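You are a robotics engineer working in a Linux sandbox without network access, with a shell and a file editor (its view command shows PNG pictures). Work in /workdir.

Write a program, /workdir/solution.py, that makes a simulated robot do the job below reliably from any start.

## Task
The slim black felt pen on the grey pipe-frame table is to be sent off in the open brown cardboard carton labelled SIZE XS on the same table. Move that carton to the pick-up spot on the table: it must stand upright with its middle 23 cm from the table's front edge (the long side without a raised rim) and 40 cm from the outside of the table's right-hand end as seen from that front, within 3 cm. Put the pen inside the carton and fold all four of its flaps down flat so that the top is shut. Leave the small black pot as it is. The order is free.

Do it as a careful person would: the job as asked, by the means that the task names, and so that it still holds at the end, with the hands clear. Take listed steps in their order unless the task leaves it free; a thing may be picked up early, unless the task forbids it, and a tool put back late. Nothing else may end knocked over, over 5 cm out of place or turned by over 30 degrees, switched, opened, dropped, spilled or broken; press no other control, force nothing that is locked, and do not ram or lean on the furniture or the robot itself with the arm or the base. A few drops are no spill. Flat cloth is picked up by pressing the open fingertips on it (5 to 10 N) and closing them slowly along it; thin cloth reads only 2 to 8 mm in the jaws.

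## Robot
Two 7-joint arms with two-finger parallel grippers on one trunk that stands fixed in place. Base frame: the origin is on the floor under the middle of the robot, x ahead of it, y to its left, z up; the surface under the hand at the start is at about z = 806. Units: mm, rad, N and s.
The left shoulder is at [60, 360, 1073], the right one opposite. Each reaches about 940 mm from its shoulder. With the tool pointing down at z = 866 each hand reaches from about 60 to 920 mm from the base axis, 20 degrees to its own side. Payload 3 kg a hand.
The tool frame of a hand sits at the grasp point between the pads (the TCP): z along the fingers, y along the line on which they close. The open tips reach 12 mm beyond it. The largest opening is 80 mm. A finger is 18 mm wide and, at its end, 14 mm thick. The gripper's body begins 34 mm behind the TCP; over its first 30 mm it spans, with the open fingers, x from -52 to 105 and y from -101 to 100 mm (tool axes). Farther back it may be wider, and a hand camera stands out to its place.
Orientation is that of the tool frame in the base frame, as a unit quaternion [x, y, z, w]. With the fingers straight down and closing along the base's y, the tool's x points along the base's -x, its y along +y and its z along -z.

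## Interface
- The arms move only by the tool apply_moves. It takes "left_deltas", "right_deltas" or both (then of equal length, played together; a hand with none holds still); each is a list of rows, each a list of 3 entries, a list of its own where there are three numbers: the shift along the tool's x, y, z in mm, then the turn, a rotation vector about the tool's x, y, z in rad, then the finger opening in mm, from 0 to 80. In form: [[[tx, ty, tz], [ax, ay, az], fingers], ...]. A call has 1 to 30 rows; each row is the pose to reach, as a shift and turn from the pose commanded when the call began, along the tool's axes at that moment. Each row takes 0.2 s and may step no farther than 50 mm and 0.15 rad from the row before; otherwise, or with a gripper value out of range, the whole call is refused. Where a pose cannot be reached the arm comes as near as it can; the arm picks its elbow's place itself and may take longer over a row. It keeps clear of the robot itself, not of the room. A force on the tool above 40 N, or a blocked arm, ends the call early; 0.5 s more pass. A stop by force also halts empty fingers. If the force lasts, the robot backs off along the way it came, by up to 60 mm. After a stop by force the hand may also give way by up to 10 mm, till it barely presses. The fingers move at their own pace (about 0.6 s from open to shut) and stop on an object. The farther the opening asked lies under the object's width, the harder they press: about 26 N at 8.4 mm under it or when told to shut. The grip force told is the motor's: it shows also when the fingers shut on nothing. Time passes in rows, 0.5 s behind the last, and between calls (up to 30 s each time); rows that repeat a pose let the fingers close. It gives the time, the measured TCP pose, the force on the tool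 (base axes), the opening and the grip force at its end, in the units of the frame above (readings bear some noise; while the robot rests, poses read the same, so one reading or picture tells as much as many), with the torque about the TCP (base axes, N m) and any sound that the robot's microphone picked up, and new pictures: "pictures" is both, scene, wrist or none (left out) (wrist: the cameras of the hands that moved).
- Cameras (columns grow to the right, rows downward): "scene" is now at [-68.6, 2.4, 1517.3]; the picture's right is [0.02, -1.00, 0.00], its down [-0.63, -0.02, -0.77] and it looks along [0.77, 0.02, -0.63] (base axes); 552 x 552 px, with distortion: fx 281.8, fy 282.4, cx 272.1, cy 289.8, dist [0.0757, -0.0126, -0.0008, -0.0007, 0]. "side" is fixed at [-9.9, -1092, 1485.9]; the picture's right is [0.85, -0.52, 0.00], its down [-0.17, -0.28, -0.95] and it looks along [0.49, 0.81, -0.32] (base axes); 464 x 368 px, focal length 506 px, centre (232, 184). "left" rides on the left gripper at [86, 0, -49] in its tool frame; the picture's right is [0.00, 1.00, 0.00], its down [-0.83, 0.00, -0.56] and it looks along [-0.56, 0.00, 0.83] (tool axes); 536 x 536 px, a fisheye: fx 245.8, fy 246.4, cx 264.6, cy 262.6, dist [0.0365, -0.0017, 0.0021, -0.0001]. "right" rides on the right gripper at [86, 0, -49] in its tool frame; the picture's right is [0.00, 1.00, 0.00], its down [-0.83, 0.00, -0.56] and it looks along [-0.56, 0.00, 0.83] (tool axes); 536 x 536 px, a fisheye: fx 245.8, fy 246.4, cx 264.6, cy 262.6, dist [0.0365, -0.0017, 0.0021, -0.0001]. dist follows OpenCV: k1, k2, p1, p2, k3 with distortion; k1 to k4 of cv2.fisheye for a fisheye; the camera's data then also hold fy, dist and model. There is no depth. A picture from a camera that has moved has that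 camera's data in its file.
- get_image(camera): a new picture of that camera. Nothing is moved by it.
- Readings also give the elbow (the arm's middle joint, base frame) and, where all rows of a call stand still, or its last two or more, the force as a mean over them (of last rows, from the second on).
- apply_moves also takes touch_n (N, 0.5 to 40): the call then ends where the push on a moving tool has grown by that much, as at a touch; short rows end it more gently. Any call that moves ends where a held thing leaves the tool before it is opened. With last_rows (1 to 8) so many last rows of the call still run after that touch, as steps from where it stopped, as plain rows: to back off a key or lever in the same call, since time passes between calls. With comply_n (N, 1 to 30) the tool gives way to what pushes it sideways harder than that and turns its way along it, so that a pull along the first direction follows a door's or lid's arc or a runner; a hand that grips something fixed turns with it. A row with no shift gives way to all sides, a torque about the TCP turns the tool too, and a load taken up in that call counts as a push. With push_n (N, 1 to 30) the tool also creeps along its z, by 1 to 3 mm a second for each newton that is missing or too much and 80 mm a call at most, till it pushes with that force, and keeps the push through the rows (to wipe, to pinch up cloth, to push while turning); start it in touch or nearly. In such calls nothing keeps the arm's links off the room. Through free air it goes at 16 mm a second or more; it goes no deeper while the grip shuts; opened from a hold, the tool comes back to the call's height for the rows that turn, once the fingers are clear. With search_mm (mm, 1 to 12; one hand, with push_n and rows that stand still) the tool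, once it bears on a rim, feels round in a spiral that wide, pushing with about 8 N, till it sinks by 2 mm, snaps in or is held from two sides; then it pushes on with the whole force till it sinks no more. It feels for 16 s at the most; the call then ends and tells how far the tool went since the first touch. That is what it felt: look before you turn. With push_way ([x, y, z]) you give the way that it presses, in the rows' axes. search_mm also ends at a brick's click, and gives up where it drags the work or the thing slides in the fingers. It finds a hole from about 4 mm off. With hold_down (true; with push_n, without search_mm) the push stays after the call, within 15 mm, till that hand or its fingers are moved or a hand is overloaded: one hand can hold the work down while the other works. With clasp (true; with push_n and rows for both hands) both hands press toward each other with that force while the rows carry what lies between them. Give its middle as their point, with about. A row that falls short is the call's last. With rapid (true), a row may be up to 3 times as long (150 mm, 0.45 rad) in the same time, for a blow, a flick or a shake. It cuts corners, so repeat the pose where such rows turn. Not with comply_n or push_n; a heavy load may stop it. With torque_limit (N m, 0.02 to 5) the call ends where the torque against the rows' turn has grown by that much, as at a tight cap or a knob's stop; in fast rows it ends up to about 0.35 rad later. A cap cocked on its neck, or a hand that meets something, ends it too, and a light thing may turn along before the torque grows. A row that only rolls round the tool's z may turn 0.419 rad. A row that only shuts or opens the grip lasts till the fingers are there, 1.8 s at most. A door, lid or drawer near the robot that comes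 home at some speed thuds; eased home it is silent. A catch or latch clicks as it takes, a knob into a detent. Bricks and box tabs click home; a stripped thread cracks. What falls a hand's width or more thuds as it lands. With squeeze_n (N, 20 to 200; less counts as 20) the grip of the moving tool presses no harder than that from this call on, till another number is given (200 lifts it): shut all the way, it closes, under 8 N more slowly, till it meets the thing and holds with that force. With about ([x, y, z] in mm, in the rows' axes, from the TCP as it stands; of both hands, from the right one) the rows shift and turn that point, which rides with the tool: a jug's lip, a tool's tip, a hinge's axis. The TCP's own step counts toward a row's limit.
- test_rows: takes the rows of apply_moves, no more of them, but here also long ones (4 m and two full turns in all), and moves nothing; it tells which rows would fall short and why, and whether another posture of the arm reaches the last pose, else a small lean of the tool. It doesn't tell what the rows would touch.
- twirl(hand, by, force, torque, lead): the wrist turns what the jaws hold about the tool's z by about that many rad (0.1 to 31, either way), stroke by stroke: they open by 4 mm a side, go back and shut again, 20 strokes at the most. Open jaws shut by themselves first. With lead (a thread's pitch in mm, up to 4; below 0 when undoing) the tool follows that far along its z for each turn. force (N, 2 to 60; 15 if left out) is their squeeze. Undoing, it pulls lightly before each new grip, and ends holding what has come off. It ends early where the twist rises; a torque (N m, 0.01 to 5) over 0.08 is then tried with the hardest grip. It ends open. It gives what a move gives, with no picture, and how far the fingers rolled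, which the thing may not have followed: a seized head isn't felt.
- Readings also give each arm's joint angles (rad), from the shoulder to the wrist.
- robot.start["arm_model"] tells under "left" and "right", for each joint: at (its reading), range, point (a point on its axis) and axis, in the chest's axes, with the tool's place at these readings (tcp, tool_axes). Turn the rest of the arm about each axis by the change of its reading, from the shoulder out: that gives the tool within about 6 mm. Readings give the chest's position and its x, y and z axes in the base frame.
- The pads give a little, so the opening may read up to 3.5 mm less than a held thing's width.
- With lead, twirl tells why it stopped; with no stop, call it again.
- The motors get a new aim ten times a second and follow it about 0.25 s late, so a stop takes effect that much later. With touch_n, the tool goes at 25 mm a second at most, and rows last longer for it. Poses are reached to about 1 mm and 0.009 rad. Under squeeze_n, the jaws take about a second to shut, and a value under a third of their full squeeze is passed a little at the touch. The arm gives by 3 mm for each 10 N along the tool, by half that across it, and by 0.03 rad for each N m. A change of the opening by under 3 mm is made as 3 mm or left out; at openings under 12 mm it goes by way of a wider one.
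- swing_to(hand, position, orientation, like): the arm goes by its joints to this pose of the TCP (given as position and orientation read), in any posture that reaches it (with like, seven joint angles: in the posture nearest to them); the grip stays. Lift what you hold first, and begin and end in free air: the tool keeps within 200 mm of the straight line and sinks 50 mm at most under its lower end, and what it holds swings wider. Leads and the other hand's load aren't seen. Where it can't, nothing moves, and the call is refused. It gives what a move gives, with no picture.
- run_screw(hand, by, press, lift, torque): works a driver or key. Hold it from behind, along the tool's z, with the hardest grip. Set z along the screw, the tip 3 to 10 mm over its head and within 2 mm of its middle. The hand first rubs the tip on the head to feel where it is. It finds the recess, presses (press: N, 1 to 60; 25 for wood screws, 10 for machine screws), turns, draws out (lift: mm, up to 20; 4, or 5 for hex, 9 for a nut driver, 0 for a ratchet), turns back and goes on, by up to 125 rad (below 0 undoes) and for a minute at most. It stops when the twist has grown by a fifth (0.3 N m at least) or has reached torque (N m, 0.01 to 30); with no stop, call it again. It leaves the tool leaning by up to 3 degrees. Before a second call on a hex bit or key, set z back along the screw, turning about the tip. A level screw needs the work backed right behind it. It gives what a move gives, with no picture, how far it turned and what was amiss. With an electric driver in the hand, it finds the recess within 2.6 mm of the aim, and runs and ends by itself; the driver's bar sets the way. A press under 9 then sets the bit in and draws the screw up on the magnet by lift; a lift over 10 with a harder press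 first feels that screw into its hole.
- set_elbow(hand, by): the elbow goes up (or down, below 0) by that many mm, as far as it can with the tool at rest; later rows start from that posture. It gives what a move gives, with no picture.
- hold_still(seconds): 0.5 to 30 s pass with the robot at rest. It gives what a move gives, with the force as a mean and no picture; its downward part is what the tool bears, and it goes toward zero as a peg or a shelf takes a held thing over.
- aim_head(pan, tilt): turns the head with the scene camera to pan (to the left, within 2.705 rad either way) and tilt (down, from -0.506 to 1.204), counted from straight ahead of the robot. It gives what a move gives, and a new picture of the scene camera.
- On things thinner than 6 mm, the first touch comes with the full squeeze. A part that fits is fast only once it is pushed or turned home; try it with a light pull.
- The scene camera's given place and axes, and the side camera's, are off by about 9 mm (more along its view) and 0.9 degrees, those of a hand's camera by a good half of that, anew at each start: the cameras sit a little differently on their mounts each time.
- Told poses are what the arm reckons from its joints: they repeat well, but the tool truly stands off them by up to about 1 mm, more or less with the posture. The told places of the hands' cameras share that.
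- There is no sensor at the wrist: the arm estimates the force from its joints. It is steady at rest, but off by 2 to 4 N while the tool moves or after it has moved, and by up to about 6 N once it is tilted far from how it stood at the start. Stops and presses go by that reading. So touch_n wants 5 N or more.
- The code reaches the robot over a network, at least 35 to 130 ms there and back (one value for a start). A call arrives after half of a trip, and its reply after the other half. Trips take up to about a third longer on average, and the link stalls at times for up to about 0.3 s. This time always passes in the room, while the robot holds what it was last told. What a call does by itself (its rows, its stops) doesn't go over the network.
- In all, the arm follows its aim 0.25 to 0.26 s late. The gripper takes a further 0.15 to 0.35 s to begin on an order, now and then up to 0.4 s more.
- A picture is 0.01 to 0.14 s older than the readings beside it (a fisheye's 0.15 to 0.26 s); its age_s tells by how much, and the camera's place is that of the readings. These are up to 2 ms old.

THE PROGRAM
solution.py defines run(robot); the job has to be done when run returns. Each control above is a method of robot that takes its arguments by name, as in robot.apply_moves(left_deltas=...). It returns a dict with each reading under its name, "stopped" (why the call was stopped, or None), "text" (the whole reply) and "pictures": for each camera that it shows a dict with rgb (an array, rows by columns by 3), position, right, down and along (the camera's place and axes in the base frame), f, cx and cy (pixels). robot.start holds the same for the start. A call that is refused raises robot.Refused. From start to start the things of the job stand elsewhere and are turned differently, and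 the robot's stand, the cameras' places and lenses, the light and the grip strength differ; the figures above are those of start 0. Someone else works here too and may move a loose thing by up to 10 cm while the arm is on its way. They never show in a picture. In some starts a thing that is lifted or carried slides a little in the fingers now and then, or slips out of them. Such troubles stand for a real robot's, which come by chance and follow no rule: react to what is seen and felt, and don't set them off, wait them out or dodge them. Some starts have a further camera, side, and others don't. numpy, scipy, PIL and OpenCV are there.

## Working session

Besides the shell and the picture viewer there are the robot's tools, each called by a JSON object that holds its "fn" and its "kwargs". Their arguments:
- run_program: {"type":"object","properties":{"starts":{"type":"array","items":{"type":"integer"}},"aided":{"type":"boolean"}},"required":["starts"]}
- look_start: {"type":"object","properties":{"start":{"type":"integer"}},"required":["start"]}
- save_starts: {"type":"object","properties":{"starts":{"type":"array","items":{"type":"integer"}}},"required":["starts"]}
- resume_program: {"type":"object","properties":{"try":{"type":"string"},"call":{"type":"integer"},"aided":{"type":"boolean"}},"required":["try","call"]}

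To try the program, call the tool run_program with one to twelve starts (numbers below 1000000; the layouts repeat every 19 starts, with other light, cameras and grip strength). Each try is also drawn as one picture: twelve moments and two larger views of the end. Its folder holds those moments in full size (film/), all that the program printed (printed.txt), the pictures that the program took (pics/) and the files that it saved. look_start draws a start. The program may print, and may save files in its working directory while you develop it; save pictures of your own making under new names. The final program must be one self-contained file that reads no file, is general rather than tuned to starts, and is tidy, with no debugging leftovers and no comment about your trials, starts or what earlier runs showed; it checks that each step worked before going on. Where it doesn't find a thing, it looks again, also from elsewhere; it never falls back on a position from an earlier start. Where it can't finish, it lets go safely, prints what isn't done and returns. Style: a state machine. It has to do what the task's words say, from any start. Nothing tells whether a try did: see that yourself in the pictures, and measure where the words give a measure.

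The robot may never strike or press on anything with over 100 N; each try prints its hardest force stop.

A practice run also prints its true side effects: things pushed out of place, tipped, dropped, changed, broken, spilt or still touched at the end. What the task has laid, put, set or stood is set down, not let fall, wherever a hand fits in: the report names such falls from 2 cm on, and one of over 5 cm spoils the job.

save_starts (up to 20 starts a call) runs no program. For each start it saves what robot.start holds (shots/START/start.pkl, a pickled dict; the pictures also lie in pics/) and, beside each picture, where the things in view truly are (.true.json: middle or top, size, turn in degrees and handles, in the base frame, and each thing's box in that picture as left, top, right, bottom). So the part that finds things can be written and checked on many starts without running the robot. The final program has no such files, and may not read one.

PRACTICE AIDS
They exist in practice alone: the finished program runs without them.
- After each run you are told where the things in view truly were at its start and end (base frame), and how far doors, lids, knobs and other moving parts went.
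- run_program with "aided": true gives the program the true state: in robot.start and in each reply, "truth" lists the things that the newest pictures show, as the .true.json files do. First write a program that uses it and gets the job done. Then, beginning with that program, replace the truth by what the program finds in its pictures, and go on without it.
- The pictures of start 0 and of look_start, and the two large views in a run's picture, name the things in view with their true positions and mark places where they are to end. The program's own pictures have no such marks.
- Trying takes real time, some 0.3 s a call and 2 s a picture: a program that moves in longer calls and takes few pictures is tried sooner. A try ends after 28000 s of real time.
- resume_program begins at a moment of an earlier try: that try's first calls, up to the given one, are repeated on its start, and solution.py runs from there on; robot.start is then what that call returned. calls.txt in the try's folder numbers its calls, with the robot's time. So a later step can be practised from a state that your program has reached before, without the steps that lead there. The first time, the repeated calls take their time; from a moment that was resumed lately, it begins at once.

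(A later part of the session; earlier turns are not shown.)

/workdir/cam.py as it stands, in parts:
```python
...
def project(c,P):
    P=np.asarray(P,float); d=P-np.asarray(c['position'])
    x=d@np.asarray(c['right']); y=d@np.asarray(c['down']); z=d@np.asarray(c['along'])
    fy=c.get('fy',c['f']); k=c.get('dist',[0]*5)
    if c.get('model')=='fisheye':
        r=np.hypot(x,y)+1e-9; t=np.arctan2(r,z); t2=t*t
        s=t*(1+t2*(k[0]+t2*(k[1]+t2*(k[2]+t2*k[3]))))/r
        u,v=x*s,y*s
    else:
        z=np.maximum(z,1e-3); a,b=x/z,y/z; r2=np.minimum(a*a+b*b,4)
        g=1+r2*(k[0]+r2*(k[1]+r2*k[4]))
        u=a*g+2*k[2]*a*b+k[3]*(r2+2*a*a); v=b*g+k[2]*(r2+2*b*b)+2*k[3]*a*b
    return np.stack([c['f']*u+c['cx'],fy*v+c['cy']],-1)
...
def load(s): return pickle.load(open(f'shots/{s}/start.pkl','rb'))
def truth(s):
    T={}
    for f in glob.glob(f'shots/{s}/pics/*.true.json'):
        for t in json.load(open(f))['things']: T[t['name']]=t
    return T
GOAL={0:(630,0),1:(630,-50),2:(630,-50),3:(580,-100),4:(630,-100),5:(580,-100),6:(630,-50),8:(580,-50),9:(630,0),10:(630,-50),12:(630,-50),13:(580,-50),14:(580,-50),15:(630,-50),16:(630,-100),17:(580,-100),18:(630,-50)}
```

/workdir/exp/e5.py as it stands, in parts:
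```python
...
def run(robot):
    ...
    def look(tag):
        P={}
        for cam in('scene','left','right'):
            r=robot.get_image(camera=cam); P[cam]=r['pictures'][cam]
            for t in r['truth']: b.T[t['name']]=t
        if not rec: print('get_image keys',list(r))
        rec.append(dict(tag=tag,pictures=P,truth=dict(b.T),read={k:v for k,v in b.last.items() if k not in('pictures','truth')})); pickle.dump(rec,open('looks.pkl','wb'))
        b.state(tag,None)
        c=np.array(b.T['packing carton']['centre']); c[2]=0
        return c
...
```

```bash
cd /workdir; mkdir -p src; cat > src/a_head.py <<'E'
"""Pack the felt pen into the carton, stand the carton on the pick-up spot and shut it.

Units are mm and degrees, and places are in the robot's base frame unless said otherwise.
The table and the carton are found by fitting models of their edges to the pictures of the
head camera and both hand cameras; the pen is found as a dark bar on the table top.
"""
import itertools
from dataclasses import dataclass, field, replace

import cv2
import numpy as np
from scipy.spatial.transform import Rotation

UP = np.array([0.0, 0.0, 1.0])
CAMERAS = ("scene", "left", "right")
SIDE = {"left": 1, "right": -1}

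# The table. Its frame lies at the outside of its front right corner: x to the back, y to the left.
TABLE_Z = 806.0
TABLE_LENGTH = 1140.0
RIM_FRONT, RIM_BACK, RIM_RIGHT, RIM_LEFT = 17.0, 463.0, 17.0, 1123.0
RIM_THICKNESS, RIM_HEIGHT = 10.0, 87.0
PIPE_HEIGHT = -28.0
PICK_UP_SPOT = np.array([230.0, 400.0, 0.0])

# The carton. Its frame lies in the middle of its foot: x across it, y along it.
HALF_DEPTH, HALF_LENGTH, CARTON_HEIGHT = 121.0, 160.0, 215.0
WALL, CARTON_FLOOR = 4.0, 6.0

PEN_LENGTH, PEN_RADIUS = 130.0, 6.5
POT_RADIUS, POT_HEIGHT = 32.0, 46.0


def turn(axis, degrees):
    return Rotation.from_euler(axis, degrees, degrees=True).as_matrix()


def unit(vectors):
    return vectors / (np.linalg.norm(vectors, axis=-1, keepdims=True) + 1e-9)


def grid(*axes):
    return np.array(list(itertools.product(*axes)), float)


def to_base(pose, points):
    """Points of a frame standing on the table at pose (x, y, yaw), or at many poses."""
    pose, points = np.asarray(pose, float), np.asarray(points, float)
    if pose.ndim > 1:
        pose = pose[:, None, :]
    cos, sin = np.cos(np.radians(pose[..., 2])), np.sin(np.radians(pose[..., 2]))
    x = pose[..., 0] + cos * points[..., 0] - sin * points[..., 1]
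    y = pose[..., 1] + sin * points[..., 0] + cos * points[..., 1]
    return np.stack([x, y, np.broadcast_to(points[..., 2] + TABLE_Z, x.shape)], -1)


def to_frame(pose, points):
    return (np.asarray(points, float) - [pose[0], pose[1], TABLE_Z]) @ turn("z", pose[2])


# ---------------------------------------------------------------- shapes of the things

@dataclass(frozen=True)
class Flap:
    """A flap in the carton's frame. Its angle is 0 when shut and 90 when upright."""
    name: str
    outward: tuple
    hinge_distance: float
    hinge_height: float
    length: float
    half_width: float

    @property
    def hinge(self):
        return self.hinge_distance * np.array(self.outward) + self.hinge_height * UP

    @property
    def axis(self):
        return np.cross(UP, self.outward)

    def direction(self, angle):
        """From the hinge to the free edge. At angle + 90 this is the outer face's normal."""
        angle = np.radians(angle)
        return np.sin(angle) * UP - np.cos(angle) * np.array(self.outward)

    def panel(self, angle):
        side = self.half_width * self.axis
        return self.hinge - side, 2 * side, self.length * self.direction(angle)


FLAPS = (Flap("left", (0, 1, 0), 158.0, 214.0, 118.0, 116.0),
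         Flap("right", (0, -1, 0), 158.0, 214.0, 118.0, 116.0),
         Flap("back", (1, 0, 0), 121.0, 216.0, 120.0, 159.0),
         Flap("front", (-1, 0, 0), 121.0, 216.0, 120.0, 159.0))


@dataclass
class Carton:
    pose: np.ndarray
    angles: np.ndarray = field(default_factory=lambda: np.full(4, np.nan))

    def panels(self):
        """Walls and known flaps, each as a corner and two sides, in the carton's frame."""
        corners = np.array([[1, 1, 0], [1, -1, 0], [-1, -1, 0], [-1, 1, 0]]) * [HALF_DEPTH, HALF_LENGTH, 0]
        walls = [(a, b - a, CARTON_HEIGHT * UP) for a, b in zip(corners, np.roll(corners, 1, 0))]
        return walls + [flap.panel(a) for flap, a in zip(FLAPS, self.angles) if np.isfinite(a)]

    def hides(self, eye, points):
        """Which of the points cannot be seen from the eye for the carton."""
        eye = to_frame(self.pose, eye)
        rays = to_frame(self.pose, points) - eye
        hidden = np.zeros(rays.shape[:-1], bool)
        for corner, u, v in self.panels():
            normal = np.cross(u, v)
            share = (corner - eye) @ normal / (rays @ normal + 1e-9)
            hit = eye + share[..., None] * rays - corner
            inside = (np.abs(hit @ u / (u @ u) - 0.5) < 0.5) & (np.abs(hit @ v / (v @ v) - 0.5) < 0.5)
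            hidden |= inside & (share > 0) & (share < 0.985)
        return hidden

    def distance(self, points):
        points = to_frame(self.pose, points)
        gaps = []
        for corner, u, v in self.panels():
            rest = points - corner
            for side in (u, v):
                rest = rest - np.clip(rest @ side / (side @ side), 0, 1)[..., None] * side
            gaps.append(np.linalg.norm(rest, axis=-1))
        return np.min(gaps, 0)


def along_edges(edges, spacing):
    """Sample points on straight edges, with the edges' directions."""
    points, directions = [], []
    for start, end in np.asarray(edges, float):
        count = max(2, int(np.linalg.norm(end - start) / spacing))
        points.append(start + np.outer((np.arange(count) + 0.5) / count, end - start))
        directions.append(np.tile(unit(end - start), (count, 1)))
    return np.concatenate(points), np.concatenate(directions)


def table_outline(spacing):
    """The rim's outer top edges and the front pipe, running clockwise as seen from above."""
    rim = [(RIM_FRONT, RIM_LEFT, RIM_HEIGHT), (RIM_BACK, RIM_LEFT, RIM_HEIGHT),
           (RIM_BACK, RIM_RIGHT, RIM_HEIGHT), (RIM_FRONT, RIM_RIGHT, RIM_HEIGHT)]
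    pipe = ((0, 90, PIPE_HEIGHT), (0, TABLE_LENGTH - 90, PIPE_HEIGHT))
    return along_edges(list(zip(rim, rim[1:])) + [pipe], spacing)


def box_outline(spacing):
    edges = []
    for corner, u, v in Carton(np.zeros(3)).panels():
        edges += [(corner, corner + u), (corner, corner + v), (corner + v, corner + u + v)]
    return along_edges(edges, spacing)


def flap_outline(flap, angle, spacing):
    corner, u, v = flap.panel(angle)
    return along_edges([(corner, corner + v), (corner + v, corner + u + v), (corner + u + v, corner + u)], spacing)


E
cat > src/b_see.py <<'E'
# ---------------------------------------------------------------- pictures

class View:
    """A picture with its camera. `mount` corrects the camera's told place (mm) and turn (degrees)."""

    def __init__(self, camera, picture, mount):
        self.camera, self.picture, self.mount = camera, picture, mount
        rgb = cv2.GaussianBlur(np.asarray(picture["rgb"], np.float32), (0, 0), 0.7)
        red, green, blue = np.log(rgb + 12.0).transpose(2, 0, 1)
        self.light = np.log(rgb.mean(2) + 12.0)
        self.colours = np.dstack([self.light, 2.0 * (red - green), green - blue])
        self.usable = np.ones(self.light.shape, np.float32)
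        if picture.get("model") == "fisheye":
            rows, columns = np.indices(self.light.shape)
            x, y = (columns - picture["cx"]) / picture["f"], (rows - picture["cy"]) / picture["f"]
            self.usable[(np.hypot(x, y) > 1.1) | (y > 0.5)] = 0
        redness = cv2.GaussianBlur(red - green, (0, 0), 1.2)
        grey = np.percentile(redness[self.usable > 0], 20)
        self.card = np.clip((redness - grey - 0.07) / 0.08, 0, 1).astype(np.float32)

    def frame(self):
        axes = np.array([self.picture[k] for k in ("right", "down", "along")], float).T
        eye = np.asarray(self.picture["position"], float) + axes @ self.mount[:3]
        return eye, axes @ Rotation.from_rotvec(self.mount[3:], degrees=True).as_matrix()

    @property
    def eye(self):
        return self.frame()[0]

    def project(self, points):
        eye, axes = self.frame()
        x, y, z = np.moveaxis((points - eye) @ axes, -1, 0)
        picture = self.picture
        k = list(picture.get("dist", [0.0] * 5))
        if picture.get("model") == "fisheye":
            radius = np.hypot(x, y) + 1e-9
            angle = np.arctan2(radius, z)
            scale = angle * np.polyval(k[3::-1] + [1.0], angle * angle) / radius
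            u, v = x * scale, y * scale
        else:
            x, y = x / np.maximum(z, 1.0), y / np.maximum(z, 1.0)
            square = np.minimum(x * x + y * y, 4.0)
            scale = np.polyval([k[4], k[1], k[0], 1.0], square)
            u = x * scale + 2 * k[2] * x * y + k[3] * (square + 2 * x * x)
            v = y * scale + 2 * k[3] * x * y + k[2] * (square + 2 * y * y)
        return np.stack([picture["f"] * u + picture["cx"], picture.get("fy", picture["f"]) * v + picture["cy"]], -1)

    def project_edges(self, pose, points, directions):
        """The pixels of edge points and the normals there; the normals point to the edge's right."""
        pixels = self.project(to_base(pose, points))
        ahead = unit(self.project(to_base(pose, points + directions)) - pixels)
        return pixels, np.stack([-ahead[..., 1], ahead[..., 0]], -1)

    @staticmethod
    def read(image, pixels):
        """Image values at pixels of any shape; zero outside the picture."""
        flat = pixels.reshape(-1, 2).astype(np.float32)
        block = np.resize(flat, (len(flat) // 1024 + 1, 1024, 2))
        values = cv2.remap(image, block, None, cv2.INTER_LINEAR).reshape(-1, *image.shape[2:])
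        return values[:len(flat)].reshape(*pixels.shape[:-1], *image.shape[2:])

    def sees(self, pixels):
        return self.read(self.usable, pixels) > 0.99

    def contrast(self, pixels, normals, reach, of_card):
        """How well, from 0 to 1, the picture shows an edge of the carton or of the bright table."""
        inner, outer = pixels + reach * normals, pixels - reach * normals
        seen = self.sees(inner) & self.sees(outer)
        if of_card:
            step = np.linalg.norm(self.read(self.colours, inner) - self.read(self.colours, outer), axis=-1)
            fits = np.maximum(self.read(self.card, inner), self.read(self.card, outer))
        else:
            step = self.read(self.light, inner) - self.read(self.light, outer)
            fits = 1 - np.maximum(self.read(self.card, inner + 2 * normals), self.read(self.card, outer - 2 * normals))
        return np.clip((step - 0.04) / 0.3, 0, 1) * fits * seen

    def trace(self, pixels, normals, window, of_card):
        """Look along the normals for the edges; gives their pixels and how clear they are."""
        offsets = np.arange(-window, window + 0.01, 0.5)
        ahead = np.stack([normals[:, 1], -normals[:, 0]], -1)
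        line = pixels[:, None] + offsets[:, None] * normals[:, None]
        strip = line[None] + np.array([-2.0, 0.0, 2.0])[:, None, None, None] * ahead[:, None]
        step = (self.read(self.colours, strip + normals[:, None]) - self.read(self.colours, strip - normals[:, None])).mean(0)
        step = np.linalg.norm(step, axis=-1) if of_card else step[..., 0]
        before, middle, after = step[:, :-2], step[:, 1:-1], step[:, 2:]
        merit = np.sqrt(np.clip(middle, 0, None)) * np.exp(-0.5 * (offsets[1:-1] / window) ** 2)
        merit *= (middle >= before) & (middle > after)
        best = np.arange(len(pixels)), merit.argmax(1)
        bend = np.minimum(before[best] - 2 * middle[best] + after[best], -1e-6)
        offset = offsets[1:-1][best[1]] + np.clip(0.25 * (before[best] - after[best]) / bend, -0.25, 0.25)
        found = pixels + offset[:, None] * normals
        return found, self.contrast(found, normals, 1.5, of_card) * (merit[best] > 0)


# ---------------------------------------------------------------- the table and the carton

def search_table(views):
    points, directions = table_outline(50)
    poses = grid(np.arange(220, 560, 10), np.arange(-750, -200, 10), np.arange(-12, 13, 2))
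    score = np.zeros(len(poses))
    for view in views:
        for part in np.array_split(np.arange(len(poses)), 8):
            score[part] += view.contrast(*view.project_edges(poses[part], points, directions), 3.0, False).sum(1)
    return poses[score.argmax()]


def card_share(views, points):
    """The share of carton colour among the sightings of the points (last axis but one)."""
    card = seen = 0
    for view in views:
        pixels = view.project(points)
        sees = view.sees(pixels)
        card, seen = card + (view.read(view.card, pixels) * sees).sum(-1), seen + sees.sum(-1)
    return card / np.maximum(seen, 0.5 * len(views) * points.shape[-2])


def search_carton(views, table):
    """The best pose among those on the table where the box is filled with carton colour."""
    inside = grid([-105, 0, 105], [-145, 0, 145], [15, 200])
    points, directions = box_outline(40)
    places = to_base(table, grid(np.arange(70, 360, 12), np.arange(140, TABLE_LENGTH - 130, 12), [0]))
    poses = np.concatenate([places * [1, 1, 0] + yaw * UP for yaw in np.arange(-88, 89, 8.0)])
    filled = card_share(views, to_base(poses, inside))
    keep = np.argsort(-filled)[:4000]

    def score(poses):
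        edges = sum(view.contrast(*view.project_edges(poses, points, directions), 3.0, True).mean(1) for view in views)
        return edges / len(views) + 0.5 * card_share(views, to_base(poses, inside))

    poses = poses[keep][np.argsort(-score(poses[keep]))[:8]]
    poses = (poses[:, None] + grid([-6, 0, 6], [-6, 0, 6], [-4, -2, 0, 2, 4])).reshape(-1, 3)
    return poses[score(poses).argmax()]


def search_flap(views, carton, index):
    """The angle that fits a flap best, and how much of its outline shows at that angle."""
    flap = FLAPS[index]
    others = replace(carton, angles=np.where(np.arange(4) == index, np.nan, carton.angles))
    angles = np.arange(0.0, 240.0, 2.0)
    points, directions = map(np.array, zip(*(flap_outline(flap, angle, 20) for angle in angles)))
    face = np.array([corner + grid([0.1, 0.5, 0.9], [0.5, 0.85]) @ [u, v] for corner, u, v in map(flap.panel, angles)])
    clear = seen = 0
    for view in views:
        pixels, normals = view.project_edges(carton.pose, points, directions)
        shows = view.sees(pixels) & ~others.hides(view.eye, to_base(carton.pose, points))
        clear = clear + (view.contrast(pixels, normals, 2.0, True) * shows).sum(1)
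        seen = seen + shows.sum(1)
    score = clear / (seen + 10) * card_share(views, to_base(carton.pose, face)) ** 2
    return angles[score.argmax()], score.max()


class Sight:
    """Keeps what is known of the cameras' mounts and the table, and finds the carton anew at each look.

    The unknowns of a fit are the three mounts (0:18), the table's pose (18:21), the carton's
    pose (21:24) and its flap angles (24:28). The first 21 are carried from look to look.
    """
    KEPT = 21
    SPREAD = np.array([6, 6, 9, 0.6, 0.6, 0.6] + [3, 3, 4, 0.35, 0.35, 0.35] * 2 + [100, 100, 10], float)
    DRIFT = np.array([0.7, 0.7, 0.7, 0.05, 0.05, 0.05] * 3 + [1.0, 1.0, 0.1])
    PIXEL_ERROR = 2.0

    def __init__(self):
        self.known = np.zeros(self.KEPT)
        self.doubt = np.diag(self.SPREAD ** 2)
        self.table = None

    def view(self, camera, picture):
        start = 6 * CAMERAS.index(camera)
        return View(camera, picture, self.known[start:start + 6])

    def find(self, views, shut):
        """The carton, or None if it or the table does not show. `shut` names flaps felt to be shut."""
        known = self.known.copy()
        if self.table is None:
            known[18:] = search_table(views)
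        carton = Carton(search_carton(views, known[18:]))
        carton.angles[[flap.name in shut for flap in FLAPS]] = 0.0
        state = np.concatenate([known, carton.pose, carton.angles])
        for windows in ((7, 5), (5, 4), (4, 3, 2.5)):
            state, information, shares = self.refine(views, state, known, windows)
            carton = Carton(state[21:24], state[24:])
            if windows[-1] > 3:
                for index, flap in enumerate(FLAPS):
                    angle, clearness = search_flap(views, carton, index)
                    if flap.name in shut and (angle < 20 or clearness < 0.4):
                        angle = 0.0
                    carton.angles[index] = angle
        self.shares = shares
        if min(shares) < 0.25:
            return None
        self.known, self.table = state[:self.KEPT], state[18:21]
        self.doubt = np.linalg.inv(information)[:self.KEPT, :self.KEPT] + np.diag(self.DRIFT ** 2)
        return carton

    @staticmethod
    def edges(view, state):
        """The pixels, normals and places of the table's and the carton's edge points."""
        start = 6 * CAMERAS.index(view.camera)
        view.mount = state[start:start + 6]
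        parts = [box_outline(20)] + [flap_outline(f, a, 20) for f, a in zip(FLAPS, state[24:]) if np.isfinite(a)]
        models = ((state[18:21], table_outline(25)), (state[21:24], [np.concatenate(p) for p in zip(*parts)]))
        return [(*view.project_edges(pose, *outline), to_base(pose, outline[0])) for pose, outline in models]

    def refine(self, views, state, known, windows):
        """Robust Gauss-Newton steps that draw the model's edges onto those of the pictures."""
        state = state.copy()
        prior = np.diag(np.full(len(state), 1 / 30.0 ** 2))
        prior[:self.KEPT, :self.KEPT] = np.linalg.inv(self.doubt)
        for window in windows:
            carton = Carton(state[21:24], state[24:])
            slopes, misses, weights, kinds = [], [], [], []
            for view in views:
                moved = [self.edges(view, state + 0.01 * step) for step in np.eye(len(state))]
                for kind, (pixels, normals, places) in enumerate(self.edges(view, state)):
                    shows = view.sees(pixels) & ~carton.hides(view.eye, places)
                    found, clearness = view.trace(pixels, normals, window, kind == 1)
                    slope = np.array([((other[kind][0] - pixels) * normals).sum(1) / 0.01 for other in moved]).T
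                    slopes.append(slope[shows])
                    misses.append(((found - pixels) * normals).sum(1)[shows])
                    weights.append(clearness[shows])
                    kinds.append(np.full(shows.sum(), kind))
            slopes, misses, weights, kinds = map(np.concatenate, (slopes, misses, weights, kinds))
            pull = prior[:, :self.KEPT] @ (known - state[:self.KEPT])
            step = np.zeros(len(state))
            for scale in np.geomspace(window / 2, 0.7, 6):
                rest = misses - slopes @ step
                weighted = slopes.T * weights / (1 + (rest / scale) ** 2) / self.PIXEL_ERROR ** 2
                information = weighted @ slopes + prior
                step = np.linalg.solve(information, weighted @ misses + pull)
            state += step
        agree = (np.abs(rest) < 1.2) & (weights > 0.2)
        for view in views:
            self.edges(view, state)
        return state, information, [agree[kinds == kind].sum() / max(60, (kinds == kind).sum()) for kind in (0, 1)]


E
cat > t_see.py <<'E'
import sys,time,pickle,glob,os
exec(open('src/a_head.py').read()+open('src/b_see.py').read())
import cam
from PIL import Image
np.set_printoptions(precision=1,suppress=True,linewidth=200)
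cam.GOAL.update({7:(630,-100),11:(580,-100)})
def draw(views,S,c,name,z=1.2):
    out=[]
    st=np.concatenate([S.known,c.pose,c.angles])
    for v in views:
        im=cv2.resize(np.array(v.picture['rgb']),None,fx=z,fy=z,interpolation=cv2.INTER_CUBIC)
        for k,(px,n,pl) in enumerate(S.edges(v,st)):
            sh=v.sees(px)&~c.hides(v.eye,pl)
            for p in px[sh]: cv2.circle(im,(int(round((p[0]+.5)*z-.5)),int(round((p[1]+.5)*z-.5))),1,(255,0,0) if k==0 else (0,255,0),-1)
        out.append(im[:int(536*z),:int(536*z)])
    im=np.hstack(out)
    if name: Image.fromarray(im).save(name)
    return im
def report(tag,S,c,T,g,dt):
    if c is None: print(tag,'NONE',np.round(S.shares,2)); return
    t=T['packing carton']; a=np.array([T[f.name+' flap']['now'] for f in FLAPS])
    goal=to_base(S.table,PICK_UP_SPOT)[:2]
    e=c.pose-[t['centre'][0],t['centre'][1],t['yaw']+90]
    print(f'{tag:>14}','carton',e,'goal',goal-g,round(S.table[2],1),'flaps',c.angles-a,'shares %.2f %.2f'%tuple(S.shares),'%.1fs'%dt)
    return np.r_[e,goal-g]
if __name__=='__main__':
    E=[]
    for s in map(int,sys.argv[1:]):
        d=cam.load(s); S=Sight(); t0=time.time()
        views=[S.view(k,d['pictures'][k]) for k in CAMERAS]
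        c=S.find(views,()); e=report(str(s),S,c,cam.truth(s),cam.GOAL[s%19],time.time()-t0)
        if c: draw(views,S,c,f'v/fit{s}.png'); E.append(e)
    print('mean',np.mean(E,0),'std',np.std(E,0))
E
python3 t_see.py $(seq 0 18)
```

```text
Traceback (most recent call last):
  File "/workdir/t_see.py", line 31, in <module>
    c=S.find(views,()); e=report(str(s),S,c,cam.truth(s),cam.GOAL[s%19],time.time()-t0)
  File "<string>", line 346, in find
  File "<string>", line 301, in search_flap
ValueError: setting an array element with a sequence. The requested array has an inhomogeneous shape after 1 dimensions. The detected shape was (120,) + inhomogeneous part.
```

```bash
cd /workdir && ls && cat src/a_head.py
```

```text
cam.py
exp
kin.py
pics
reach.py
runs
shots
solution.py
src
start0
summ.py
t_see.py
v
"""Pack the felt pen into the carton, stand the carton on the pick-up spot and shut it.

Units are mm and degrees, and places are in the robot's base frame unless said otherwise.
The table and the carton are found by fitting models of their edges to the pictures of the
head camera and both hand cameras; the pen is found as a dark bar on the table top.
"""
import itertools
from dataclasses import dataclass, field, replace

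import cv2
import numpy as np
from scipy.spatial.transform import Rotation

UP = np.array([0.0, 0.0, 1.0])
CAMERAS = ("scene", "left", "right")
SIDE = {"left": 1, "right": -1}

# The table. Its frame lies at the outside of its front right corner: x to the back, y to the left.
TABLE_Z = 806.0
TABLE_LENGTH = 1140.0
RIM_FRONT, RIM_BACK, RIM_RIGHT, RIM_LEFT = 17.0, 463.0, 17.0, 1123.0
RIM_THICKNESS, RIM_HEIGHT = 10.0, 87.0
PIPE_HEIGHT = -28.0
PICK_UP_SPOT = np.array([230.0, 400.0, 0.0])

# The carton. Its frame lies in the middle of its foot: x across it, y along it.
HALF_DEPTH, HALF_LENGTH, CARTON_HEIGHT = 121.0, 160.0, 215.0
WALL, CARTON_FLOOR = 4.0, 6.0

PEN_LENGTH, PEN_RADIUS = 130.0, 6.5
POT_RADIUS, POT_HEIGHT = 32.0, 46.0


def turn(axis, degrees):
    return Rotation.from_euler(axis, degrees, degrees=True).as_matrix()


def unit(vectors):
    return vectors / (np.linalg.norm(vectors, axis=-1, keepdims=True) + 1e-9)


def grid(*axes):
    return np.array(list(itertools.product(*axes)), float)


def to_base(pose, points):
    """Points of a frame standing on the table at pose (x, y, yaw), or at many poses."""
    pose, points = np.asarray(pose, float), np.asarray(points, float)
    if pose.ndim > 1:
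        pose = pose[:, None, :]
    cos, sin = np.cos(np.radians(pose[..., 2])), np.sin(np.radians(pose[..., 2]))
    x = pose[..., 0] + cos * points[..., 0] - sin * points[..., 1]
    y = pose[..., 1] + sin * points[..., 0] + cos * points[..., 1]
    return np.stack([x, y, np.broadcast_to(points[..., 2] + TABLE_Z, x.shape)], -1)


def to_frame(pose, points):
    return (np.asarray(points, float) - [pose[0], pose[1], TABLE_Z]) @ turn("z", pose[2])


# ---------------------------------------------------------------- shapes of the things

@dataclass(frozen=True)
class Flap:
    """A flap in the carton's frame. Its angle is 0 when shut and 90 when upright."""
    name: str
    outward: tuple
    hinge_distance: float
    hinge_height: float
    length: float
    half_width: float

    @property
    def hinge(self):
        return self.hinge_distance * np.array(self.outward) + self.hinge_height * UP

    @property
    def axis(self):
        return np.cross(UP, self.outward)

    def direction(self, angle):
        """From the hinge to the free edge. At angle + 90 this is the outer face's normal."""
        angle = np.radians(angle)
        return np.sin(angle) * UP - np.cos(angle) * np.array(self.outward)

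    def panel(self, angle):
        side = self.half_width * self.axis
        return self.hinge - side, 2 * side, self.length * self.direction(angle)


FLAPS = (Flap("left", (0, 1, 0), 158.0, 214.0, 118.0, 116.0),
         Flap("right", (0, -1, 0), 158.0, 214.0, 118.0, 116.0),
         Flap("back", (1, 0, 0), 121.0, 216.0, 120.0, 159.0),
         Flap("front", (-1, 0, 0), 121.0, 216.0, 120.0, 159.0))


@dataclass
class Carton:
    pose: np.ndarray
    angles: np.ndarray = field(default_factory=lambda: np.full(4, np.nan))

    def panels(self):
        """Walls and known flaps, each as a corner and two sides, in the carton's frame."""
        corners = np.array([[1, 1, 0], [1, -1, 0], [-1, -1, 0], [-1, 1, 0]]) * [HALF_DEPTH, HALF_LENGTH, 0]
        walls = [(a, b - a, CARTON_HEIGHT * UP) for a, b in zip(corners, np.roll(corners, 1, 0))]
        return walls + [flap.panel(a) for flap, a in zip(FLAPS, self.angles) if np.isfinite(a)]

    def hides(self, eye, points):
        """Which of the points cannot be seen from the eye for the carton."""
        eye = to_frame(self.pose, eye)
        rays = to_frame(self.pose, points) - eye
        hidden = np.zeros(rays.shape[:-1], bool)
        for corner, u, v in self.panels():
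            normal = np.cross(u, v)
            share = (corner - eye) @ normal / (rays @ normal + 1e-9)
            hit = eye + share[..., None] * rays - corner
            inside = (np.abs(hit @ u / (u @ u) - 0.5) < 0.5) & (np.abs(hit @ v / (v @ v) - 0.5) < 0.5)
            hidden |= inside & (share > 0) & (share < 0.985)
        return hidden

    def distance(self, points):
        points = to_frame(self.pose, points)
        gaps = []
        for corner, u, v in self.panels():
            rest = points - corner
            for side in (u, v):
                rest = rest - np.clip(rest @ side / (side @ side), 0, 1)[..., None] * side
            gaps.append(np.linalg.norm(rest, axis=-1))
        return np.min(gaps, 0)


def along_edges(edges, spacing):
    """Sample points on straight edges, with the edges' directions."""
    points, directions = [], []
    for start, end in np.asarray(edges, float):
        count = max(2, int(np.linalg.norm(end - start) / spacing))
        points.append(start + np.outer((np.arange(count) + 0.5) / count, end - start))
        directions.append(np.tile(unit(end - start), (count, 1)))
    return np.concatenate(points), np.concatenate(directions)


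def table_outline(spacing):
    """The rim's outer top edges and the front pipe, running clockwise as seen from above."""
    rim = [(RIM_FRONT, RIM_LEFT, RIM_HEIGHT), (RIM_BACK, RIM_LEFT, RIM_HEIGHT),
           (RIM_BACK, RIM_RIGHT, RIM_HEIGHT), (RIM_FRONT, RIM_RIGHT, RIM_HEIGHT)]
    pipe = ((0, 90, PIPE_HEIGHT), (0, TABLE_LENGTH - 90, PIPE_HEIGHT))
    return along_edges(list(zip(rim, rim[1:])) + [pipe], spacing)


def box_outline(spacing):
    edges = []
    for corner, u, v in Carton(np.zeros(3)).panels():
        edges += [(corner, corner + u), (corner, corner + v), (corner + v, corner + u + v)]
    return along_edges(edges, spacing)


def flap_outline(flap, angle, spacing):
    corner, u, v = flap.panel(angle)
    return along_edges([(corner, corner + v), (corner + v, corner + u + v), (corner + u + v, corner + u)], spacing)
```

```bash
cd /workdir && cat src/b_see.py && cat t_see.py
```

```text
# ---------------------------------------------------------------- pictures

class View:
    """A picture with its camera. `mount` corrects the camera's told place (mm) and turn (degrees)."""

    def __init__(self, camera, picture, mount):
        self.camera, self.picture, self.mount = camera, picture, mount
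        rgb = cv2.GaussianBlur(np.asarray(picture["rgb"], np.float32), (0, 0), 0.7)
        red, green, blue = np.log(rgb + 12.0).transpose(2, 0, 1)
        self.light = np.log(rgb.mean(2) + 12.0)
        self.colours = np.dstack([self.light, 2.0 * (red - green), green - blue])
        self.usable = np.ones(self.light.shape, np.float32)
        if picture.get("model") == "fisheye":
            rows, columns = np.indices(self.light.shape)
            x, y = (columns - picture["cx"]) / picture["f"], (rows - picture["cy"]) / picture["f"]
            self.usable[(np.hypot(x, y) > 1.1) | (y > 0.5)] = 0
        redness = cv2.GaussianBlur(red - green, (0, 0), 1.2)
        grey = np.percentile(redness[self.usable > 0], 20)
        self.card = np.clip((redness - grey - 0.07) / 0.08, 0, 1).astype(np.float32)

    def frame(self):
        axes = np.array([self.picture[k] for k in ("right", "down", "along")], float).T
        eye = np.asarray(self.picture["position"], float) + axes @ self.mount[:3]
        return eye, axes @ Rotation.from_rotvec(self.mount[3:], degrees=True).as_matrix()

    @property
    def eye(self):
        return self.frame()[0]

    def project(self, points):
        eye, axes = self.frame()
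        x, y, z = np.moveaxis((points - eye) @ axes, -1, 0)
        picture = self.picture
        k = list(picture.get("dist", [0.0] * 5))
        if picture.get("model") == "fisheye":
            radius = np.hypot(x, y) + 1e-9
            angle = np.arctan2(radius, z)
            scale = angle * np.polyval(k[3::-1] + [1.0], angle * angle) / radius
            u, v = x * scale, y * scale
        else:
            x, y = x / np.maximum(z, 1.0), y / np.maximum(z, 1.0)
            square = np.minimum(x * x + y * y, 4.0)
            scale = np.polyval([k[4], k[1], k[0], 1.0], square)
            u = x * scale + 2 * k[2] * x * y + k[3] * (square + 2 * x * x)
            v = y * scale + 2 * k[3] * x * y + k[2] * (square + 2 * y * y)
        return np.stack([picture["f"] * u + picture["cx"], picture.get("fy", picture["f"]) * v + picture["cy"]], -1)

    def project_edges(self, pose, points, directions):
        """The pixels of edge points and the normals there; the normals point to the edge's right."""
        pixels = self.project(to_base(pose, points))
        ahead = unit(self.project(to_base(pose, points + directions)) - pixels)
        return pixels, np.stack([-ahead[..., 1], ahead[..., 0]], -1)

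    @staticmethod
    def read(image, pixels):
        """Image values at pixels of any shape; zero outside the picture."""
        flat = pixels.reshape(-1, 2).astype(np.float32)
        block = np.resize(flat, (len(flat) // 1024 + 1, 1024, 2))
        values = cv2.remap(image, block, None, cv2.INTER_LINEAR).reshape(-1, *image.shape[2:])
        return values[:len(flat)].reshape(*pixels.shape[:-1], *image.shape[2:])

    def sees(self, pixels):
        return self.read(self.usable, pixels) > 0.99

    def contrast(self, pixels, normals, reach, of_card):
        """How well, from 0 to 1, the picture shows an edge of the carton or of the bright table."""
        inner, outer = pixels + reach * normals, pixels - reach * normals
        seen = self.sees(inner) & self.sees(outer)
        if of_card:
            step = np.linalg.norm(self.read(self.colours, inner) - self.read(self.colours, outer), axis=-1)
            fits = np.maximum(self.read(self.card, inner), self.read(self.card, outer))
        else:
            step = self.read(self.light, inner) - self.read(self.light, outer)
            fits = 1 - np.maximum(self.read(self.card, inner + 2 * normals), self.read(self.card, outer - 2 * normals))
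        return np.clip((step - 0.04) / 0.3, 0, 1) * fits * seen

    def trace(self, pixels, normals, window, of_card):
        """Look along the normals for the edges; gives their pixels and how clear they are."""
        offsets = np.arange(-window, window + 0.01, 0.5)
        ahead = np.stack([normals[:, 1], -normals[:, 0]], -1)
        line = pixels[:, None] + offsets[:, None] * normals[:, None]
        strip = line[None] + np.array([-2.0, 0.0, 2.0])[:, None, None, None] * ahead[:, None]
        step = (self.read(self.colours, strip + normals[:, None]) - self.read(self.colours, strip - normals[:, None])).mean(0)
        step = np.linalg.norm(step, axis=-1) if of_card else step[..., 0]
        before, middle, after = step[:, :-2], step[:, 1:-1], step[:, 2:]
        merit = np.sqrt(np.clip(middle, 0, None)) * np.exp(-0.5 * (offsets[1:-1] / window) ** 2)
        merit *= (middle >= before) & (middle > after)
        best = np.arange(len(pixels)), merit.argmax(1)
        bend = np.minimum(before[best] - 2 * middle[best] + after[best], -1e-6)
        offset = offsets[1:-1][best[1]] + np.clip(0.25 * (before[best] - after[best]) / bend, -0.25, 0.25)
        found = pixels + offset[:, None] * normals
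        return found, self.contrast(found, normals, 1.5, of_card) * (merit[best] > 0)


# ---------------------------------------------------------------- the table and the carton

def search_table(views):
    points, directions = table_outline(50)
    poses = grid(np.arange(220, 560, 10), np.arange(-750, -200, 10), np.arange(-12, 13, 2))
    score = np.zeros(len(poses))
    for view in views:
        for part in np.array_split(np.arange(len(poses)), 8):
            score[part] += view.contrast(*view.project_edges(poses[part], points, directions), 3.0, False).sum(1)
    return poses[score.argmax()]


def card_share(views, points):
    """The share of carton colour among the sightings of the points (last axis but one)."""
    card = seen = 0
    for view in views:
        pixels = view.project(points)
        sees = view.sees(pixels)
        card, seen = card + (view.read(view.card, pixels) * sees).sum(-1), seen + sees.sum(-1)
    return card / np.maximum(seen, 0.5 * len(views) * points.shape[-2])


def search_carton(views, table):
    """The best pose among those on the table where the box is filled with carton colour."""
    inside = grid([-105, 0, 105], [-145, 0, 145], [15, 200])
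    points, directions = box_outline(40)
    places = to_base(table, grid(np.arange(70, 360, 12), np.arange(140, TABLE_LENGTH - 130, 12), [0]))
    poses = np.concatenate([places * [1, 1, 0] + yaw * UP for yaw in np.arange(-88, 89, 8.0)])
    filled = card_share(views, to_base(poses, inside))
    keep = np.argsort(-filled)[:4000]

    def score(poses):
        edges = sum(view.contrast(*view.project_edges(poses, points, directions), 3.0, True).mean(1) for view in views)
        return edges / len(views) + 0.5 * card_share(views, to_base(poses, inside))

    poses = poses[keep][np.argsort(-score(poses[keep]))[:8]]
    poses = (poses[:, None] + grid([-6, 0, 6], [-6, 0, 6], [-4, -2, 0, 2, 4])).reshape(-1, 3)
    return poses[score(poses).argmax()]


def search_flap(views, carton, index):
    """The angle that fits a flap best, and how much of its outline shows at that angle."""
    flap = FLAPS[index]
    others = replace(carton, angles=np.where(np.arange(4) == index, np.nan, carton.angles))
    angles = np.arange(0.0, 240.0, 2.0)
    points, directions = map(np.array, zip(*(flap_outline(flap, angle, 20) for angle in angles)))
    face = np.array([corner + grid([0.1, 0.5, 0.9], [0.5, 0.85]) @ [u, v] for corner, u, v in map(flap.panel, angles)])
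    clear = seen = 0
    for view in views:
        pixels, normals = view.project_edges(carton.pose, points, directions)
        shows = view.sees(pixels) & ~others.hides(view.eye, to_base(carton.pose, points))
        clear = clear + (view.contrast(pixels, normals, 2.0, True) * shows).sum(1)
        seen = seen + shows.sum(1)
    score = clear / (seen + 10) * card_share(views, to_base(carton.pose, face)) ** 2
    return angles[score.argmax()], score.max()


class Sight:
    """Keeps what is known of the cameras' mounts and the table, and finds the carton anew at each look.

    The unknowns of a fit are the three mounts (0:18), the table's pose (18:21), the carton's
    pose (21:24) and its flap angles (24:28). The first 21 are carried from look to look.
    """
    KEPT = 21
    SPREAD = np.array([6, 6, 9, 0.6, 0.6, 0.6] + [3, 3, 4, 0.35, 0.35, 0.35] * 2 + [100, 100, 10], float)
    DRIFT = np.array([0.7, 0.7, 0.7, 0.05, 0.05, 0.05] * 3 + [1.0, 1.0, 0.1])
    PIXEL_ERROR = 2.0

    def __init__(self):
        self.known = np.zeros(self.KEPT)
        self.doubt = np.diag(self.SPREAD ** 2)
        self.table = None

    def view(self, camera, picture):
        start = 6 * CAMERAS.index(camera)
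        return View(camera, picture, self.known[start:start + 6])

    def find(self, views, shut):
        """The carton, or None if it or the table does not show. `shut` names flaps felt to be shut."""
        known = self.known.copy()
        if self.table is None:
            known[18:] = search_table(views)
        carton = Carton(search_carton(views, known[18:]))
        carton.angles[[flap.name in shut for flap in FLAPS]] = 0.0
        state = np.concatenate([known, carton.pose, carton.angles])
        for windows in ((7, 5), (5, 4), (4, 3, 2.5)):
            state, information, shares = self.refine(views, state, known, windows)
            carton = Carton(state[21:24], state[24:])
            if windows[-1] > 3:
                for index, flap in enumerate(FLAPS):
                    angle, clearness = search_flap(views, carton, index)
                    if flap.name in shut and (angle < 20 or clearness < 0.4):
                        angle = 0.0
                    carton.angles[index] = angle
        self.shares = shares
        if min(shares) < 0.25:
            return None
        self.known, self.table = state[:self.KEPT], state[18:21]
        self.doubt = np.linalg.inv(information)[:self.KEPT, :self.KEPT] + np.diag(self.DRIFT ** 2)
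        return carton

    @staticmethod
    def edges(view, state):
        """The pixels, normals and places of the table's and the carton's edge points."""
        start = 6 * CAMERAS.index(view.camera)
        view.mount = state[start:start + 6]
        parts = [box_outline(20)] + [flap_outline(f, a, 20) for f, a in zip(FLAPS, state[24:]) if np.isfinite(a)]
        models = ((state[18:21], table_outline(25)), (state[21:24], [np.concatenate(p) for p in zip(*parts)]))
        return [(*view.project_edges(pose, *outline), to_base(pose, outline[0])) for pose, outline in models]

    def refine(self, views, state, known, windows):
        """Robust Gauss-Newton steps that draw the model's edges onto those of the pictures."""
        state = state.copy()
        prior = np.diag(np.full(len(state), 1 / 30.0 ** 2))
        prior[:self.KEPT, :self.KEPT] = np.linalg.inv(self.doubt)
        for window in windows:
            carton = Carton(state[21:24], state[24:])
            slopes, misses, weights, kinds = [], [], [], []
            for view in views:
                moved = [self.edges(view, state + 0.01 * step) for step in np.eye(len(state))]
                for kind, (pixels, normals, places) in enumerate(self.edges(view, state)):
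                    shows = view.sees(pixels) & ~carton.hides(view.eye, places)
                    found, clearness = view.trace(pixels, normals, window, kind == 1)
                    slope = np.array([((other[kind][0] - pixels) * normals).sum(1) / 0.01 for other in moved]).T
                    slopes.append(slope[shows])
                    misses.append(((found - pixels) * normals).sum(1)[shows])
                    weights.append(clearness[shows])
                    kinds.append(np.full(shows.sum(), kind))
            slopes, misses, weights, kinds = map(np.concatenate, (slopes, misses, weights, kinds))
            pull = prior[:, :self.KEPT] @ (known - state[:self.KEPT])
            step = np.zeros(len(state))
            for scale in np.geomspace(window / 2, 0.7, 6):
                rest = misses - slopes @ step
                weighted = slopes.T * weights / (1 + (rest / scale) ** 2) / self.PIXEL_ERROR ** 2
                information = weighted @ slopes + prior
                step = np.linalg.solve(information, weighted @ misses + pull)
            state += step
        agree = (np.abs(rest) < 1.2) & (weights > 0.2)
        for view in views:
            self.edges(view, state)
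        return state, information, [agree[kinds == kind].sum() / max(60, (kinds == kind).sum()) for kind in (0, 1)]


import sys,time,pickle,glob,os
exec(open('src/a_head.py').read()+open('src/b_see.py').read())
import cam
from PIL import Image
np.set_printoptions(precision=1,suppress=True,linewidth=200)
cam.GOAL.update({7:(630,-100),11:(580,-100)})
def draw(views,S,c,name,z=1.2):
    out=[]
    st=np.concatenate([S.known,c.pose,c.angles])
    for v in views:
        im=cv2.resize(np.array(v.picture['rgb']),None,fx=z,fy=z,interpolation=cv2.INTER_CUBIC)
        for k,(px,n,pl) in enumerate(S.edges(v,st)):
            sh=v.sees(px)&~c.hides(v.eye,pl)
            for p in px[sh]: cv2.circle(im,(int(round((p[0]+.5)*z-.5)),int(round((p[1]+.5)*z-.5))),1,(255,0,0) if k==0 else (0,255,0),-1)
        out.append(im[:int(536*z),:int(536*z)])
    im=np.hstack(out)
    if name: Image.fromarray(im).save(name)
    return im
def report(tag,S,c,T,g,dt):
    if c is None: print(tag,'NONE',np.round(S.shares,2)); return
    t=T['packing carton']; a=np.array([T[f.name+' flap']['now'] for f in FLAPS])
    goal=to_base(S.table,PICK_UP_SPOT)[:2]
    e=c.pose-[t['centre'][0],t['centre'][1],t['yaw']+90]
    print(f'{tag:>14}','carton',e,'goal',goal-g,round(S.table[2],1),'flaps',c.angles-a,'shares %.2f %.2f'%tuple(S.shares),'%.1fs'%dt)
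    return np.r_[e,goal-g]
if __name__=='__main__':
    E=[]
    for s in map(int,sys.argv[1:]):
        d=cam.load(s); S=Sight(); t0=time.time()
        views=[S.view(k,d['pictures'][k]) for k in CAMERAS]
        c=S.find(views,()); e=report(str(s),S,c,cam.truth(s),cam.GOAL[s%19],time.time()-t0)
        if c: draw(views,S,c,f'v/fit{s}.png'); E.append(e)
    print('mean',np.mean(E,0),'std',np.std(E,0))
```

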